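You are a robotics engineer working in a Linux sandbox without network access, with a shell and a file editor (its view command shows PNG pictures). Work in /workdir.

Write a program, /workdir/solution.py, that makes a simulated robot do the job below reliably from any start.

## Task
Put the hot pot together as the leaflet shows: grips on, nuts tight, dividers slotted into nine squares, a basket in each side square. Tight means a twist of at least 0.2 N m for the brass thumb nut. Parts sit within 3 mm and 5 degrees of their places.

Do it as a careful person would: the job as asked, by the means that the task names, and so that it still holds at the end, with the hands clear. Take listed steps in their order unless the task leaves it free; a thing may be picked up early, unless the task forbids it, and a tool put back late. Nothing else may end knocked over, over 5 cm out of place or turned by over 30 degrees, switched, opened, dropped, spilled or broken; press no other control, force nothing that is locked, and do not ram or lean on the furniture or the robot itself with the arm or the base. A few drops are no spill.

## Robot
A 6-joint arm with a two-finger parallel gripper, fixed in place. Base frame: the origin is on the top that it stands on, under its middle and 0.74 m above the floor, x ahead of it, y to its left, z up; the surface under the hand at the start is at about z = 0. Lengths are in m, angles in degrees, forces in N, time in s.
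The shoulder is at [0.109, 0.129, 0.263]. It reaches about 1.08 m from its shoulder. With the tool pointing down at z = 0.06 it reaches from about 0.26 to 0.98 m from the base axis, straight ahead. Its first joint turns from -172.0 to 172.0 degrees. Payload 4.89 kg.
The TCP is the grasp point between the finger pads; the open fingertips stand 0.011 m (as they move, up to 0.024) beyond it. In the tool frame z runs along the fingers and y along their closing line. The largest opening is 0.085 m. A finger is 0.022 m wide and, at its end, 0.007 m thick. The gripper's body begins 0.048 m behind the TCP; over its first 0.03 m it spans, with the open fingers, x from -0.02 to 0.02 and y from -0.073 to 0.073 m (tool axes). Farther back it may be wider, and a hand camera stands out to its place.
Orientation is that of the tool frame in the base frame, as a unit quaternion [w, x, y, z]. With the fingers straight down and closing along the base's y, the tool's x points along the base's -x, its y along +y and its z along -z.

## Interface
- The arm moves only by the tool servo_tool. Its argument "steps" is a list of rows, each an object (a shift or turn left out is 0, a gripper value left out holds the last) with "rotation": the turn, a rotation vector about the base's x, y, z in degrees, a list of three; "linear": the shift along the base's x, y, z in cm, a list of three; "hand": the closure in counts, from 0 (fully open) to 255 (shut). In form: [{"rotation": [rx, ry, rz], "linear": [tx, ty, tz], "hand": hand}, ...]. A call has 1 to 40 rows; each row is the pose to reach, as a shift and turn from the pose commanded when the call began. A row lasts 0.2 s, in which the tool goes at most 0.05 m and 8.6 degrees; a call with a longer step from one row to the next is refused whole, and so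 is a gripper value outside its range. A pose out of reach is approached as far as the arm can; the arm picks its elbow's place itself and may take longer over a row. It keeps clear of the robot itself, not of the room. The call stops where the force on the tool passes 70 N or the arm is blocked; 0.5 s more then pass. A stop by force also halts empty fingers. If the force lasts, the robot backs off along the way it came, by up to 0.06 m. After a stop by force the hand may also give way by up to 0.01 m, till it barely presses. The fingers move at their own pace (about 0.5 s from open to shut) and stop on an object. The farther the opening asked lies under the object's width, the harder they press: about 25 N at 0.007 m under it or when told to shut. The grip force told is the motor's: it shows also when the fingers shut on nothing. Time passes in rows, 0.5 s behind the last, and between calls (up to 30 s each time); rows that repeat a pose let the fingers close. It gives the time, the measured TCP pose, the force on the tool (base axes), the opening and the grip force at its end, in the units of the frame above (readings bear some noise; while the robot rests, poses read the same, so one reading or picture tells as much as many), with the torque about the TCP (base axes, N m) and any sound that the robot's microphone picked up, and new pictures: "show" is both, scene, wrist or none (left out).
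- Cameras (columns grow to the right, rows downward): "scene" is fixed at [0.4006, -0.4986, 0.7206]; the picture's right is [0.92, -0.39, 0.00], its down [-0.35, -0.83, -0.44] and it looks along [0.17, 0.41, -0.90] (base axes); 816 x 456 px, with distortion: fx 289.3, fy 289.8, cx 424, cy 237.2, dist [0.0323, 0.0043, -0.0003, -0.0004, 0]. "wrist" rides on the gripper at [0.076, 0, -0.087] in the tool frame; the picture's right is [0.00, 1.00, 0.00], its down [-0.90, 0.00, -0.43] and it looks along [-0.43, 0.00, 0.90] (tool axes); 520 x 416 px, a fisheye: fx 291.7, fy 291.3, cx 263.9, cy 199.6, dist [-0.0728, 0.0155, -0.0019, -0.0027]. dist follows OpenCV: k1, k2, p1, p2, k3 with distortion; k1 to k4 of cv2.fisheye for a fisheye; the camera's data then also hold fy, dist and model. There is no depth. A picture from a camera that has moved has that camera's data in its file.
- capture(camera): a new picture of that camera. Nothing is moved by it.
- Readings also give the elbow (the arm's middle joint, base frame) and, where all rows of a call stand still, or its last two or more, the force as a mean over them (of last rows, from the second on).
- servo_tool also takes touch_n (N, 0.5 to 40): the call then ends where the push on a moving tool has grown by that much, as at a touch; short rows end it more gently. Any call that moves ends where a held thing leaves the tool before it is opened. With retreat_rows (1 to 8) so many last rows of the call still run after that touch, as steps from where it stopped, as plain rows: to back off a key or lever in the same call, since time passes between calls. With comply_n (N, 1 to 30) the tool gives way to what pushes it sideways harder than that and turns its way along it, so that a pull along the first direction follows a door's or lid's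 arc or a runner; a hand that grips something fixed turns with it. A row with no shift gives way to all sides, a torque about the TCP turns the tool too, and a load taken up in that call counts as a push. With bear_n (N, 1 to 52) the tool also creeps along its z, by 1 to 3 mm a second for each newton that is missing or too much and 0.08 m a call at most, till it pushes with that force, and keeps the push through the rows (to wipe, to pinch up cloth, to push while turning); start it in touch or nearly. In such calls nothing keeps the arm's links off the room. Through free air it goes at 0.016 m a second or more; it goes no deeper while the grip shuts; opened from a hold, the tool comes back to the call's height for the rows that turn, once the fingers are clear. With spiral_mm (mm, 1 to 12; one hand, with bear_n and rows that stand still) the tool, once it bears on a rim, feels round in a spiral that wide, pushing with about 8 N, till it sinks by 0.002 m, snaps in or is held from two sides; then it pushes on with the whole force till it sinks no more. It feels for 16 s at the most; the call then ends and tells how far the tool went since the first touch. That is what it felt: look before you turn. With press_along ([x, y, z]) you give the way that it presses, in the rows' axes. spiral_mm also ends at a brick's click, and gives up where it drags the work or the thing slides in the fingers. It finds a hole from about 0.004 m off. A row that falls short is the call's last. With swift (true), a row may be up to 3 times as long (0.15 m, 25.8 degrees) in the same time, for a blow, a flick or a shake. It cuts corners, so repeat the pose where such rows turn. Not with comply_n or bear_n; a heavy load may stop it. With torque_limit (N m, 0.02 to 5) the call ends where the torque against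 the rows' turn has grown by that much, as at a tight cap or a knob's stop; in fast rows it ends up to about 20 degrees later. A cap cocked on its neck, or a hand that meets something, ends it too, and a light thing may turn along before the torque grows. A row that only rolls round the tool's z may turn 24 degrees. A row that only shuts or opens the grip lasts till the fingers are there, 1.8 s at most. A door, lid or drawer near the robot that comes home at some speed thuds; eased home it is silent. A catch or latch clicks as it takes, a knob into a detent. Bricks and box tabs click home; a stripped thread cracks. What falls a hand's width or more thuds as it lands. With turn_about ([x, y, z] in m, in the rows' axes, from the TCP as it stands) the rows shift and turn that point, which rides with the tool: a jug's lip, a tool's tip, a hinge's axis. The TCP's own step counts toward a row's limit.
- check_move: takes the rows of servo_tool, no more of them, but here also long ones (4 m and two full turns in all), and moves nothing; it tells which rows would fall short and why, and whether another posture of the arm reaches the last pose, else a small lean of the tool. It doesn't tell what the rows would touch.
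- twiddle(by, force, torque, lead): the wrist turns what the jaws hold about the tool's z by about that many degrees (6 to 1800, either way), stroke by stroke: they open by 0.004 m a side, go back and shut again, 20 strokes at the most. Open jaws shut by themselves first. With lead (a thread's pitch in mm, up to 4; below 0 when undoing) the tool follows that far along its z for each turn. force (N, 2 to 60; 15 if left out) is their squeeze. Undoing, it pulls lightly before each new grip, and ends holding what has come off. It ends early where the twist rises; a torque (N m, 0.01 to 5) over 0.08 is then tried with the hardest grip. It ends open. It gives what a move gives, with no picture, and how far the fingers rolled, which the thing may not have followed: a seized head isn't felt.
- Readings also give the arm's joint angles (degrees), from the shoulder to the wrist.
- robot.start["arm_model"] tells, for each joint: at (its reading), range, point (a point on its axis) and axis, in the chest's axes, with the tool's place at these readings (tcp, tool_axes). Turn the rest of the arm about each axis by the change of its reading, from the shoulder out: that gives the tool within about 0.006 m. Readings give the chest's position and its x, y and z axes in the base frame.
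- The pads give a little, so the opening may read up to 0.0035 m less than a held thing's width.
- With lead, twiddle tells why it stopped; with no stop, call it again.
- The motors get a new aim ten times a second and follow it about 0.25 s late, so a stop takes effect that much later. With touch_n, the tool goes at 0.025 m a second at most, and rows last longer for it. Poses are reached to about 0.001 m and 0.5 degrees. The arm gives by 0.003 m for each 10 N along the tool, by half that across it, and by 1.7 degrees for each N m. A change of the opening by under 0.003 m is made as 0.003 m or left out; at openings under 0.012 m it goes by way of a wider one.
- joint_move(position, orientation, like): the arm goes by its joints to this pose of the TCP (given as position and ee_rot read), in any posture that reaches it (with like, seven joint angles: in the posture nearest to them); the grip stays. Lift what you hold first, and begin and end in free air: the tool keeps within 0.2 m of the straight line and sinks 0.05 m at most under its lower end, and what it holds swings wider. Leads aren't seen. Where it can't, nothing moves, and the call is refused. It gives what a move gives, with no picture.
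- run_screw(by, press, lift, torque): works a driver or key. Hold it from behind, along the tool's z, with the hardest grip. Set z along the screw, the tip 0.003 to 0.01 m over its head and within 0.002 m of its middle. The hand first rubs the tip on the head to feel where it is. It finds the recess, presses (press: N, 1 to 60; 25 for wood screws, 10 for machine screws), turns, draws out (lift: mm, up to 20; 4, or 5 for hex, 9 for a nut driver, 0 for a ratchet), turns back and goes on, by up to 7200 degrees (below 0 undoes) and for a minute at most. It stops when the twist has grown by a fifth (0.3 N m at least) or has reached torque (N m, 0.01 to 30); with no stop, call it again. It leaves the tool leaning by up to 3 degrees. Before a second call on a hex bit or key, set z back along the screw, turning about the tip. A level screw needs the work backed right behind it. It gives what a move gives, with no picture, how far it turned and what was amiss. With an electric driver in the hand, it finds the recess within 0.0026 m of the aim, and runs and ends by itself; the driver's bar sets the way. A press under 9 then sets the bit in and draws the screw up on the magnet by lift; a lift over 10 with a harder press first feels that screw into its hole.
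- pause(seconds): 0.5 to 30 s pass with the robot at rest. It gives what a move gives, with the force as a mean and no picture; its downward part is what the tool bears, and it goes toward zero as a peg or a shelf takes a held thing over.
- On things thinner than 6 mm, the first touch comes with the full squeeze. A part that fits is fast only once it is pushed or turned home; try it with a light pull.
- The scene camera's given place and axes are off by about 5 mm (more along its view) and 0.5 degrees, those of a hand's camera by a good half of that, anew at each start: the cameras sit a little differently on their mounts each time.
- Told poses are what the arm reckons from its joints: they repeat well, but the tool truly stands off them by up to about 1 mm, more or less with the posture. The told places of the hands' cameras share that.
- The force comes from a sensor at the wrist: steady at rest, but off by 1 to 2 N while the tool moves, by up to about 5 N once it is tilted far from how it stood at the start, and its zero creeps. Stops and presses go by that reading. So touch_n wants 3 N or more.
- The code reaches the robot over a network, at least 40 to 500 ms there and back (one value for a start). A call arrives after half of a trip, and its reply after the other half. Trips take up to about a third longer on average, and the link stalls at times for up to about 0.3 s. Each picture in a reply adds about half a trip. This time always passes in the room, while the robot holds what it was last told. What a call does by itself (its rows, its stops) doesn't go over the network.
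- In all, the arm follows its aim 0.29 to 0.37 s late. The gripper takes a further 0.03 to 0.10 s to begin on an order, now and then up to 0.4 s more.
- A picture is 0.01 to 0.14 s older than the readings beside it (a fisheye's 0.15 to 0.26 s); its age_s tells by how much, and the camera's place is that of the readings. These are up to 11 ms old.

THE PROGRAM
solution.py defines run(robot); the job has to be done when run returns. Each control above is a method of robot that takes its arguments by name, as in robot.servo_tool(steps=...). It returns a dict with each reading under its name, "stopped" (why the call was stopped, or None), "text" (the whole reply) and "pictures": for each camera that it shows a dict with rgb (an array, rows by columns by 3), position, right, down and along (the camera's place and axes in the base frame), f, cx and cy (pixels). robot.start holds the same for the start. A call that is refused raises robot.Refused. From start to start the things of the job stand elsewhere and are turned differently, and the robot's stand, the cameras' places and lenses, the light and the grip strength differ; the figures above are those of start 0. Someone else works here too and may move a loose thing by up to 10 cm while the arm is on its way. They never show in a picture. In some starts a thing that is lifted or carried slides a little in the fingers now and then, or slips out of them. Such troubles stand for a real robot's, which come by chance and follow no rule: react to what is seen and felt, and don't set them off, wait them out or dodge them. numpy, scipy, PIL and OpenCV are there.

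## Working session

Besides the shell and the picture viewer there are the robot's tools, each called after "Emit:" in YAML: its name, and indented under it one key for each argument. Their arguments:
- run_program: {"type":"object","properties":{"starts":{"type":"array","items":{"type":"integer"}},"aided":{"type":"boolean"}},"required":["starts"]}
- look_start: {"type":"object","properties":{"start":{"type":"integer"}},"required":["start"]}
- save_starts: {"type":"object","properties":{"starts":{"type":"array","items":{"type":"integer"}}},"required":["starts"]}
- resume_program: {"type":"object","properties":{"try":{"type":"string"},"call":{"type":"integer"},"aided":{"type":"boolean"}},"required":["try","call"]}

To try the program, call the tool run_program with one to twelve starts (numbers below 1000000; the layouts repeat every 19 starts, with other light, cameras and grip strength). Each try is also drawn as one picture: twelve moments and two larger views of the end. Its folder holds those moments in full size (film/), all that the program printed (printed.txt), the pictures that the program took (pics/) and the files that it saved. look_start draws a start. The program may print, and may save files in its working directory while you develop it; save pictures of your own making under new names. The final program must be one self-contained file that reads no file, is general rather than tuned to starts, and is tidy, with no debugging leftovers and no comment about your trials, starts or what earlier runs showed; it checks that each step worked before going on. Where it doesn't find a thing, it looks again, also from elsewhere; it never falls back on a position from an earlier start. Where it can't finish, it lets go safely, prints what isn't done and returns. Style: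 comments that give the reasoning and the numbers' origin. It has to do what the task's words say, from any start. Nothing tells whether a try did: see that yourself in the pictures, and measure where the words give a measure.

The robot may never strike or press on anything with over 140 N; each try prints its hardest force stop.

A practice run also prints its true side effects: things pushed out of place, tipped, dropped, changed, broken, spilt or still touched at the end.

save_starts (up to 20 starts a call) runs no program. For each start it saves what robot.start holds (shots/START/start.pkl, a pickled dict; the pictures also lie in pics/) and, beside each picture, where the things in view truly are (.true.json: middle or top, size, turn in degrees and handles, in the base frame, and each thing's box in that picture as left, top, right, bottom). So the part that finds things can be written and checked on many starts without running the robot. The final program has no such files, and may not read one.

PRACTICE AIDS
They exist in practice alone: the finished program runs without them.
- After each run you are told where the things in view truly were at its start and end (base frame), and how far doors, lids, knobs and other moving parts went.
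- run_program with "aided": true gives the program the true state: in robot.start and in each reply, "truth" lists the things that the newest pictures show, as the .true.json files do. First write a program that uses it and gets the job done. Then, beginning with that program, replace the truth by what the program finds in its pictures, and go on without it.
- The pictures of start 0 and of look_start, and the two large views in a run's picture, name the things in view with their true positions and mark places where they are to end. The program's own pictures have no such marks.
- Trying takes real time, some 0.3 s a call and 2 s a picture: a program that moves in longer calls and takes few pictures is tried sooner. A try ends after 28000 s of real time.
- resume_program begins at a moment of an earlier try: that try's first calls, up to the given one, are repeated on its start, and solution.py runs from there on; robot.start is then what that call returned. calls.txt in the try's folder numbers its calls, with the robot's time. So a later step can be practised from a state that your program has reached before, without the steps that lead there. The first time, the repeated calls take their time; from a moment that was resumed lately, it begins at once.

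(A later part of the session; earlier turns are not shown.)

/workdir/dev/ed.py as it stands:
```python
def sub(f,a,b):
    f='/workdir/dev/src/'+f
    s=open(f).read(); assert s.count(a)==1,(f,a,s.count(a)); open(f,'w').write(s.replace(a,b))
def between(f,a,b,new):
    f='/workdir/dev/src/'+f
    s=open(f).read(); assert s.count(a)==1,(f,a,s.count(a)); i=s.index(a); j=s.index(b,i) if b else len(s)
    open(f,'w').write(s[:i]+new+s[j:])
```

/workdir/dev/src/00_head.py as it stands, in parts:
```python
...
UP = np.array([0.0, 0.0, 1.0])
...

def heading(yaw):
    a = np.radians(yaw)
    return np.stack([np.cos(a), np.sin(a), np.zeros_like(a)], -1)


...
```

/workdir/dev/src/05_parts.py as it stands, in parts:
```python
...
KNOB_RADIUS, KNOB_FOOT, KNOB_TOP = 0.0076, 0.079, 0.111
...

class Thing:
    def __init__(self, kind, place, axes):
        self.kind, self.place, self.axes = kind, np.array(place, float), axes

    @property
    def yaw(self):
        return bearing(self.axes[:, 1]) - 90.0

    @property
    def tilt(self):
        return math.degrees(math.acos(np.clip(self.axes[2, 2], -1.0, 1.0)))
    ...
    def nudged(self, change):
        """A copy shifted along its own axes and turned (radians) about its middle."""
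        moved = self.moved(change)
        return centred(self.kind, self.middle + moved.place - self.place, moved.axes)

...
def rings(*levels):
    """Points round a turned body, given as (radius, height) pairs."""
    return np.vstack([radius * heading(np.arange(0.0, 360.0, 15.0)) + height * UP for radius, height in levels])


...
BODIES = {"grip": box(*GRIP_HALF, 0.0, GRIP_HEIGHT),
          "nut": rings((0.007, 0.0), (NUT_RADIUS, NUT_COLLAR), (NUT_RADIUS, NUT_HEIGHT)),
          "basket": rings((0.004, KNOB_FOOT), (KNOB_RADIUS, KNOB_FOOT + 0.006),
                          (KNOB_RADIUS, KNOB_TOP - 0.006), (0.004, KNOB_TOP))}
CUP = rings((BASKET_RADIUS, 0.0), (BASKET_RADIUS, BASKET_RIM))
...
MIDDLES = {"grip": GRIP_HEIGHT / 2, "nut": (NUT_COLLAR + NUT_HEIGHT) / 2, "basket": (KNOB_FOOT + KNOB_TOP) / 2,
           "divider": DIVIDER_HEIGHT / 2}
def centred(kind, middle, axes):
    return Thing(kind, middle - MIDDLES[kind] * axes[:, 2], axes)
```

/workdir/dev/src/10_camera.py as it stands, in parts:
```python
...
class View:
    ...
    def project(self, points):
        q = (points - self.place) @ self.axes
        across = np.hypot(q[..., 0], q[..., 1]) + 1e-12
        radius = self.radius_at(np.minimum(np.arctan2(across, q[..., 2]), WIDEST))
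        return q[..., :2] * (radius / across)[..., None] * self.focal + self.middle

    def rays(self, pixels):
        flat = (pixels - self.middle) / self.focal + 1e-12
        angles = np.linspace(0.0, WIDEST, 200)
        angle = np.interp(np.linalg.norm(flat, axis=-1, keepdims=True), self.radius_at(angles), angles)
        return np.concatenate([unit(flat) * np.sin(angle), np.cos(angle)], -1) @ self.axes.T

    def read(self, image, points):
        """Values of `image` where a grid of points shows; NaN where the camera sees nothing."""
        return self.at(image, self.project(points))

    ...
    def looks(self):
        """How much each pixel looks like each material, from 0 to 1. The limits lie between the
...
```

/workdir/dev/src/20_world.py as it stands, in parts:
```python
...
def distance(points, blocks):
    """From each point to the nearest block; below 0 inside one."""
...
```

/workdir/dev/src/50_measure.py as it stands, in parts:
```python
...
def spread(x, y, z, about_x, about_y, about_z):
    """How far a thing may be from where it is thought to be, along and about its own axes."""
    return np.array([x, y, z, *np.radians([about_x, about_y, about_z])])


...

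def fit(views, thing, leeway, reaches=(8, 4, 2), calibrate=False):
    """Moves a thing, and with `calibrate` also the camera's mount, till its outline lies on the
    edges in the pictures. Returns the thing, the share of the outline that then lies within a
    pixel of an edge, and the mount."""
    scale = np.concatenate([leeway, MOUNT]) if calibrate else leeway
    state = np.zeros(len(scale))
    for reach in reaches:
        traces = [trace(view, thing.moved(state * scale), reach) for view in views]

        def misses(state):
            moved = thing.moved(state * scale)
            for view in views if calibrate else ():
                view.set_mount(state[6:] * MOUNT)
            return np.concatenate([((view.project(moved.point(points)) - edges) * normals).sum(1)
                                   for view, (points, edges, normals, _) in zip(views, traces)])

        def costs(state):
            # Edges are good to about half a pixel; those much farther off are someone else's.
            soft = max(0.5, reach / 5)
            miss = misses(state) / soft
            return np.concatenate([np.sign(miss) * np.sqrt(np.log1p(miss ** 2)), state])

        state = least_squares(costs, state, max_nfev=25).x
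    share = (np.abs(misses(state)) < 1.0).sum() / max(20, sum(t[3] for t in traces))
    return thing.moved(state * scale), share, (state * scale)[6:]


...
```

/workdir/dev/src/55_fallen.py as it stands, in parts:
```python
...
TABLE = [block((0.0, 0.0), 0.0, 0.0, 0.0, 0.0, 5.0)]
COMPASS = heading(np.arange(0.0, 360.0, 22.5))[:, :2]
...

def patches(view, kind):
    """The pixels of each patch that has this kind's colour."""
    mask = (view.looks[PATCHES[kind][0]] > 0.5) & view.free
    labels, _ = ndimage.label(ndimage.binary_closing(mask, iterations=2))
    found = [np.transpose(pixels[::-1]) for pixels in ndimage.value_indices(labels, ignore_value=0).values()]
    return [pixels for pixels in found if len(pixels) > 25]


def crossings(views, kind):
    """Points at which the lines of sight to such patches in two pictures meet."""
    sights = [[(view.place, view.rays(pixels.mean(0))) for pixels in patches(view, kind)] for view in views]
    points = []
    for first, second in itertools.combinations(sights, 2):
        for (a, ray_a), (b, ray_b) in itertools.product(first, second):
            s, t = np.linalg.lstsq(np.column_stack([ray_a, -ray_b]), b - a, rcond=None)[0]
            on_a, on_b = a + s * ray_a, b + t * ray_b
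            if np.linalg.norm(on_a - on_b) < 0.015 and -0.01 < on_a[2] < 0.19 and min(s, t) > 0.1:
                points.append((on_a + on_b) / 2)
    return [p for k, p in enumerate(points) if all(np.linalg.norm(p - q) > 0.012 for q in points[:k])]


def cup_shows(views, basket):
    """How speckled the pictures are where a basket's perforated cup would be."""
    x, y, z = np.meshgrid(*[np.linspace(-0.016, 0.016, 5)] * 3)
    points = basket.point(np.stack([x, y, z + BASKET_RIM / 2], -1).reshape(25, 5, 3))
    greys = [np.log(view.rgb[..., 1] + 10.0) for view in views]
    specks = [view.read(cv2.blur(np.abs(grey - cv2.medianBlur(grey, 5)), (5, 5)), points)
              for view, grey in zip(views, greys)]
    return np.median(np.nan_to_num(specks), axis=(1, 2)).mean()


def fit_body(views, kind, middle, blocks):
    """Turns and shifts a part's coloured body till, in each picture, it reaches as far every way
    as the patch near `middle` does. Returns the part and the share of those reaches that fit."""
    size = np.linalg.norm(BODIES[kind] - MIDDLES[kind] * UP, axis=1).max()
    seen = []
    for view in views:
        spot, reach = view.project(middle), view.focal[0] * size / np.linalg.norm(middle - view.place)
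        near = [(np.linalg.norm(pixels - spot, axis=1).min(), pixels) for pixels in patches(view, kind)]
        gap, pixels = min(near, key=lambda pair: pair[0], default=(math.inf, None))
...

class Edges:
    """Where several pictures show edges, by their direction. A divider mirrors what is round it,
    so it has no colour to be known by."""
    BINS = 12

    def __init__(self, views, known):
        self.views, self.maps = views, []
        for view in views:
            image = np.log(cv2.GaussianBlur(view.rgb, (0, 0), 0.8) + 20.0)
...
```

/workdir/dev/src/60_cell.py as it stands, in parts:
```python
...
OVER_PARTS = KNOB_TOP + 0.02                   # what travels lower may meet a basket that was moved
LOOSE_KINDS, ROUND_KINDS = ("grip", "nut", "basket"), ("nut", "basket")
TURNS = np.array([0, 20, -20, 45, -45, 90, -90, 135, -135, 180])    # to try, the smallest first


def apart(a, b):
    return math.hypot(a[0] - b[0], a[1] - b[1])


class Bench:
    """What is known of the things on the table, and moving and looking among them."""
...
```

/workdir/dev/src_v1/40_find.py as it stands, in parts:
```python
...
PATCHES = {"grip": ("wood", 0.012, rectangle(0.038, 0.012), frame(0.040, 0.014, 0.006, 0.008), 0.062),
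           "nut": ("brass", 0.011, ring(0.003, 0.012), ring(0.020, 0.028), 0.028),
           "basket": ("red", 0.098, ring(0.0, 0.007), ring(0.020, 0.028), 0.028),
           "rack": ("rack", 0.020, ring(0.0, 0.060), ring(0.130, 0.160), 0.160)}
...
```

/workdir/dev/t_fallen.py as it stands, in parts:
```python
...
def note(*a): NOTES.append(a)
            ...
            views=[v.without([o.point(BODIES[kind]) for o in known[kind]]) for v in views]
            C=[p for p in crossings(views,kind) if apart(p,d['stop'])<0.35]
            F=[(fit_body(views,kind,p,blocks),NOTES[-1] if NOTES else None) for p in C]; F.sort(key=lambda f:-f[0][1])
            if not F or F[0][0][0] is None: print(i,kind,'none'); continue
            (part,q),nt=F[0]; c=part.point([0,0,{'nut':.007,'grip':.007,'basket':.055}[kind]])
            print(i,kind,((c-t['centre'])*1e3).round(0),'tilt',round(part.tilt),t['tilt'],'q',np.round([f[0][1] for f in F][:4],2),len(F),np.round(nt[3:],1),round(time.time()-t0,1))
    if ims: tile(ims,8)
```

View /workdir/v/a.png

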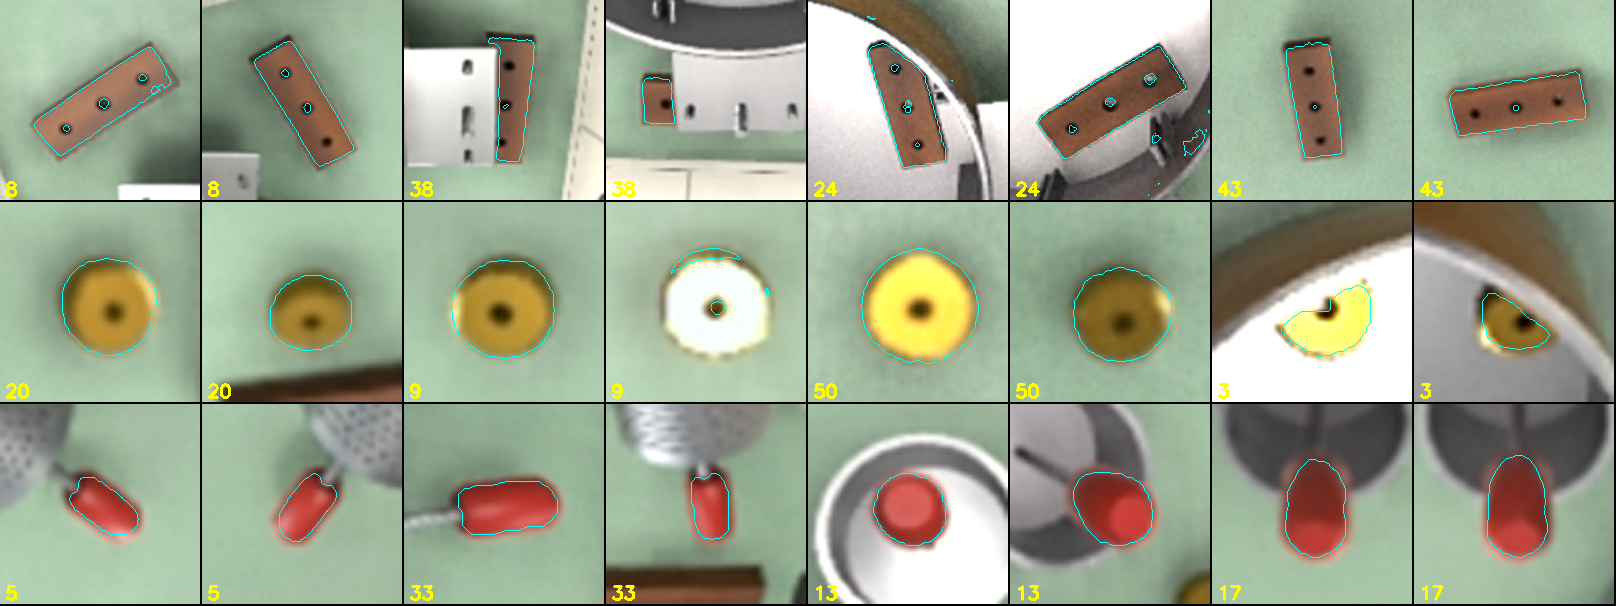

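```bash
cd /workdir; python3 - <<'E'
exec(open('dev/ed.py').read())
sub('05_parts.py','''          "basket": rings((0.004, KNOB_FOOT), (KNOB_RADIUS, KNOB_FOOT + 0.006),
                          (KNOB_RADIUS, KNOB_TOP - 0.006), (0.004, KNOB_TOP))}''','''          "basket": rings((0.005, KNOB_FOOT), (KNOB_RADIUS, KNOB_FOOT + 0.003),
                          (KNOB_RADIUS, KNOB_TOP - 0.006), (0.005, KNOB_TOP))}''')
between('55_fallen.py','def patches(view','def cup_shows','''def patches(view, kind):
    """The pixels of each patch that has this kind's colour."""
    mask = (view.looks[PATCHES[kind][0]] > 0.4) & view.free
    labels, _ = ndimage.label(ndimage.binary_closing(mask, iterations=2))
    found = [np.transpose(pixels[::-1]) for pixels in ndimage.value_indices(labels, ignore_value=0).values()]
    return [pixels for pixels in found if len(pixels) > 25]


def size_of(kind):
    return np.linalg.norm(BODIES[kind] - MIDDLES[kind] * UP, axis=1).max()


def crossings(views, kind, spot, reach, blocks):
    """Points near a spot, and outside these obstacles, at which the lines of sight to such
    patches in two pictures meet; those with most of the colour round them first."""
    sights = [[(view.place, view.rays(pixels.mean(0))) for pixels in patches(view, kind)] for view in views]
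    points = []
    for first, second in itertools.combinations(sights, 2):
        for (a, ray_a), (b, ray_b) in itertools.product(first, second):
            s, t = np.linalg.lstsq(np.column_stack([ray_a, -ray_b]), b - a, rcond=None)[0]
            point, gap = (a + s * ray_a + b + t * ray_b) / 2, np.linalg.norm(a + s * ray_a - b - t * ray_b)
            if gap < 0.015 and -0.01 < point[2] < 0.19 and apart(point, spot) < reach and distance(point, blocks) > 0:
                points.append(point)

    def colour(point):
        round_it = point + rings((0.003, 0.0), (0.007, 0.0))[None]
        return sum(np.nansum(view.read(view.looks[PATCHES[kind][0]], round_it)) for view in views)

    points.sort(key=colour, reverse=True)
    return [p for k, p in enumerate(points) if all(np.linalg.norm(p - q) > size_of(kind) for q in points[:k])]


''')
between('55_fallen.py','def fit_body(','class Edges','''# The ways in which each part comes to lie, as turns about its y and x, and how far off those it is
# at times when it leans on something. A silhouette from above hardly tells a slight lean.
LIES = {"grip": ([(0, 0), (0, 90), (40, 0), (-40, 0)], (6.0, 10.0)),
        "nut": ([(0, 0), (0, 180), (0, 90), (0, -90)], (5.0, 5.0)),
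        "basket": ([(0, 0), (0, 180), (0, 90), (0, -90), (0, 45), (0, -45)], (20.0, 20.0))}


def fit_body(views, kind, middle, blocks):
    """Turns and shifts a part till it rests on something and, in each picture, its coloured body
    reaches as far every way as the patch near `middle` does. Returns the part and the share of
    those reaches that fit."""
    seen = []
    for view in views:
        spot, reach = view.project(middle), view.focal[0] * size_of(kind) / np.linalg.norm(middle - view.place)
        near = [(np.linalg.norm(pixels - spot, axis=1).min(), pixels) for pixels in patches(view, kind)]
        gap, pixels = min(near, key=lambda pair: pair[0], default=(math.inf, None))
        if gap < reach:
            pixels = pixels[np.linalg.norm(pixels - spot, axis=1) < 2 * reach]
            seen.append((view, (pixels @ COMPASS.T).max(0) + 0.8))     # a patch ends inside the blurred edge
    if len(seen) < 2:
        return None, 0.0
    blocks = [b for b in blocks if distance(middle, [b]) < 0.11] + TABLE
    lies, leans = LIES[kind]

    def misses(part):
        body = part.point(BODIES[kind])
        return np.concatenate([(view.project(body) @ COMPASS.T).max(0) - reaches for view, reaches in seen])

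    def costs(part, soft):
        # A patch is often too small, being partly hidden or in deep shade, but seldom too large.
        # A basket may also lie on its stem, which is not among its points.
        miss = misses(part) / soft
        resting = distance(part.skin, blocks).min() / (0.004 if kind == "basket" else 0.001) / soft
        return np.append(softened(miss) * np.where(miss < 0, 1.5, 1.0), 3.0 * softened(resting))

    def settled(part):
        scale, state = spread(0.02, 0.02, 0.02, *leans, 0.0 if kind in ROUND_KINDS else 30.0), np.zeros(6)
        for soft in (4.0, 1.0):
            fitted = least_squares(lambda x: np.append(costs(part.nudged(x * scale), soft), softened(x)), state,
                                   max_nfev=20)
            state = fitted.x
        part = part.nudged(state * scale)
        return 2 * fitted.cost - (1500.0 * cup_shows(views, part) if kind == "basket" else 0.0), part

    fits = []
    for lie in lies:
        turns = Rotation.from_euler("ZYX", [(yaw, *lie) for yaw in range(0, 180, 15)], degrees=True).as_matrix()
        fits.append(settled(min((centred(kind, middle, axes) for axes in turns),
                                key=lambda part: (softened(misses(part) / 4.0) ** 2).sum())))
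    part = min(fits, key=lambda pair: pair[0])[1]
    note('body', part, part.tilt, len(seen), [(round(c), round(p.tilt)) for c, p in fits])  #DBG
    return part, (np.abs(misses(part)) < 2.0).sum() / (len(COMPASS) * max(3, len(seen)))


''')
sub('50_measure.py','''            miss = misses(state) / soft
            return np.concatenate([np.sign(miss) * np.sqrt(np.log1p(miss ** 2)), state])
''','''            return np.concatenate([softened(misses(state) / soft), state])
''')
sub('50_measure.py','''def fit(views, thing''','''def softened(miss):
    """A miss as it counts in a least-squares fit in which the large ones hardly matter."""
    return np.sign(miss) * np.sqrt(np.log1p(miss ** 2))


def fit(views, thing''')
sub('60_cell.py','''def apart(a, b):
    return math.hypot(a[0] - b[0], a[1] - b[1])


''','')
sub('00_head.py','''def heading(yaw):''','''def apart(a, b):
    return math.hypot(a[0] - b[0], a[1] - b[1])


def heading(yaw):''')
sub('60_cell.py','LOOSE_KINDS, ROUND_KINDS = ("grip", "nut", "basket"), ("nut", "basket")\n','')
sub('05_parts.py','''

class Thing:''','''LOOSE_KINDS, ROUND_KINDS = ("grip", "nut", "basket"), ("nut", "basket")


class Thing:''')
s=open('dev/t_fallen.py').read()
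s=s.replace("C=[p for p in crossings(views,kind) if apart(p,d['stop'])<0.35]","C=crossings(views,kind,d['stop'],0.3,blocks)[:3]").replace("np.round(nt[3:],1)","nt[3:]")
s=s.replace("F.sort(key=lambda f:-f[0][1])","F.sort(key=lambda f:-f[0][1]+(9 if f[0][0] is None or apart(f[0][0].middle,t['centre'])>0.06 else 0))")
open('dev/t_fallen.py','w').write(s)
E
python3 dev/t_fallen.py '021_*' grip nut basket | cut -c1-170
```

```text
0 basket [-2. -3.  2.] tilt 95 90 q [0.92] 1 (3, [(77, 11), (68, 163), (32, 89), (-43, 95), (34, 89), (105, 31)]) 0.4
1 basket [-1. -3. -0.] tilt 2 0 q [1.] 1 (4, [(-17, 2), (65, 178), (190, 42), (181, 62), (188, 42), (179, 40)]) 0.4
2 grip [ 0. -1. -0.] tilt 0 0 q [0.72 0.48 0.25] 3 (4, [(74, 0), (187, 90), (80, 3), (77, 1)]) 0.6
3 nut [ 1. -0.  0.] tilt 3 0 q [0.81] 1 (4, [(57, 3), (61, 150), (61, 122), (61, 33)]) 0.3
5 basket [ 1. -2.  2.] tilt 94 90 q [0.92] 1 (4, [(-17, 94), (44, 89), (-21, 94), (40, 89), (-19, 94), (42, 89)]) 0.4
6 basket [ 0. -2.  0.] tilt 2 0 q [0.95 0.27 0.92] 3 (4, [(11, 2), (80, 178), (15, 2), (207, 80), (13, 2), (81, 25)]) 1.0
7 basket [-1. -1.  1.] tilt 90 90 q [0.86] 1 (4, [(204, 6), (181, 173), (40, 89), (-35, 90), (41, 89), (-34, 90)]) 0.5
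8 grip [-1. -4.  1.] tilt 4 0 q [0.45 0.48 0.44] 3 (4, [(109, 0), (156, 87), (109, 3), (106, 4)]) 0.8
9 nut [ 0. -2.  0.] tilt 2 0 q [0.84] 1 (4, [(82, 2), (89, 160), (167, 90), (171, 90)]) 0.2
11 basket [ 1. -2.  1.] tilt 3 0 q [0.81] 1 (4, [(66, 3), (142, 177), (152, 88), (147, 88), (151, 70), (67, 3)]) 0.5
12 basket [-0.  1. -2.] tilt 64 66 q [0.92] 1 (4, [(-35, 64), (253, 165), (78, 112), (-29, 64), (186, 79), (-32, 64)]) 0.5
13 basket [ 1.  1. -1.] tilt 0 0 q [1.] 1 (4, [(-2, 0), (64, 179), (0, 0), (1, 1), (-3, 0), (0, 0)]) 0.3
14 grip [-0.  1. -0.] tilt 1 0 q [0.78 0.29 0.25] 3 (4, [(73, 1), (177, 90), (74, 0), (75, 0)]) 0.5
15 nut none
17 basket [-0. -3. -0.] tilt 3 0 q [1.] 1 (4, [(8, 3), (71, 176), (155, 57), (172, 122), (154, 57), (10, 3)]) 0.4
18 basket [ 1. -1.  9.] tilt 101 90 q [1.] 1 (4, [(-37, 101), (94, 122), (-41, 101), (32, 89), (-39, 101), (34, 89)]) 0.3
19 basket [ 1. -4.  2.] tilt 3 0 q [0.89] 1 (4, [(91, 3), (156, 175), (164, 88), (162, 89), (198, 45), (173, 34)]) 0.5
20 nut [-0.  2.  6.] tilt 143 0 q [0.91] 1 (4, [(99, 7), (99, 173), (92, 143), (95, 33)]) 0.2
22 basket [ 1. -1.  1.] tilt 92 90 q [0.94] 1 (4, [(-63, 92), (28, 90), (-67, 92), (24, 90), (-65, 92), (-64, 92)]) 0.3
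23 basket [3. 3. 2.] tilt 70 66 q [0.98 0.9  0.42] 3 (4, [(-101, 70), (40, 115), (-100, 71), (36, 110), (-100, 70), (-107, 70)]) 0.9
24 grip [ 0.  0. -0.] tilt 0 180 q [0.78 0.62 0.44] 3 (4, [(80, 0), (114, 63), (85, 2), (85, 2)]) 0.6
25 nut [ 2. -1.  2.] tilt 19 0 q [0.69 0.54 0.42] 3 (3, [(115, 19), (118, 155), (164, 90), (148, 90)]) 0.6
27 basket [2. 1. 1.] tilt 94 90 q [0.67] 1 (2, [(61, 4), (31, 166), (-33, 94), (32, 81), (-28, 93), (-27, 94)]) 0.3
28 basket [-2. -2.  0.] tilt 3 0 q [0.98] 1 (4, [(27, 3), (84, 178), (144, 91), (127, 64), (128, 63), (174, 44)]) 0.5
31 basket [-1. -1.  0.] tilt 1 0 q [1.   0.21 0.19] 3 (4, [(-12, 1), (55, 178), (142, 88), (174, 91), (136, 37), (-11, 1)]) 1.0
32 basket [-1. -0.  0.] tilt 1 0 q [1.] 1 (4, [(-8, 1), (57, 179), (188, 84), (140, 95), (-6, 1), (-7, 1)]) 0.4
33 basket [ 0. -1.  2.] tilt 93 90 q [0.92] 1 (4, [(-32, 93), (73, 105), (-33, 93), (57, 90), (-31, 93), (51, 85)]) 0.4
34 nut [0. 1. 3.] tilt 166 180 q [0.73 0.29 0.17] 3 (3, [(87, 3), (86, 166), (131, 89), (108, 146)]) 0.6
36 basket [-2.  2.  1.] tilt 91 90 q [0.88] 1 (4, [(-24, 91), (65, 89), (-19, 92), (61, 89), (-17, 92), (-25, 91)]) 0.4
37 basket [-2.  1.  1.] tilt 2 0 q [1.] 1 (4, [(20, 2), (108, 177), (164, 86), (24, 2), (22, 2), (139, 34)]) 0.4
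38 grip [-1.  2. -0.] tilt 0 0 q [0.56 0.47 0.38] 3 (4, [(134, 0), (219, 95), (137, 4), (137, 0)]) 0.9
40 basket [-2.  3. 15.] tilt 74 91 q [0.31 0.29] 2 (4, [(287, 73), (337, 135), (337, 135), (283, 74), (359, 109), (321, 61)]) 1.0
41 basket [ 2. -0. -0.] tilt 1 0 q [0.92 1.   0.44] 3 (3, [(-21, 1), (73, 178), (76, 178), (-19, 1), (-20, 1), (-19, 1)]) 1.0
42 basket [-1.  1.  3.] tilt 2 0 q [0.77 0.42 0.98] 3 (4, [(105, 2), (148, 172), (159, 87), (138, 74), (175, 50), (179, 61)]) 1.4
43 grip [ 1. -0. -0.] tilt 0 0 q [0.77 0.42 0.33] 3 (4, [(74, 0), (179, 94), (78, 0), (78, 1)]) 0.6
44 nut [ 2.  1. 13.] tilt 124 0 q [0.38 0.29 0.27] 3 (3, [(213, 5), (213, 175), (232, 89), (210, 124)]) 0.8
46 basket [-2. -3. -0.] tilt 2 3 q [0.86] 1 (4, [(42, 2), (139, 177), (217, 113), (200, 66), (43, 2), (45, 2)]) 0.4
47 basket [-2. -3.  0.] tilt 4 0 q [1.] 1 (4, [(-3, 4), (53, 175), (191, 95), (139, 92), (150, 50), (140, 32)]) 0.4
48 basket [-2. -2.  9.] tilt 112 100 q [0.95] 1 (4, [(36, 64), (-12, 112), (34, 64), (-17, 112), (34, 64), (-12, 112)]) 0.4
49 grip [-3. -4.  1.] tilt 68 114 q [0.7  0.38 0.31] 3 (4, [(311, 12), (195, 86), (119, 68), (305, 46)]) 0.6
50 nut [-1. -1.  1.] tilt 10 0 q [0.97] 1 (4, [(64, 10), (68, 158), (67, 14), (70, 155)]) 0.3
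```

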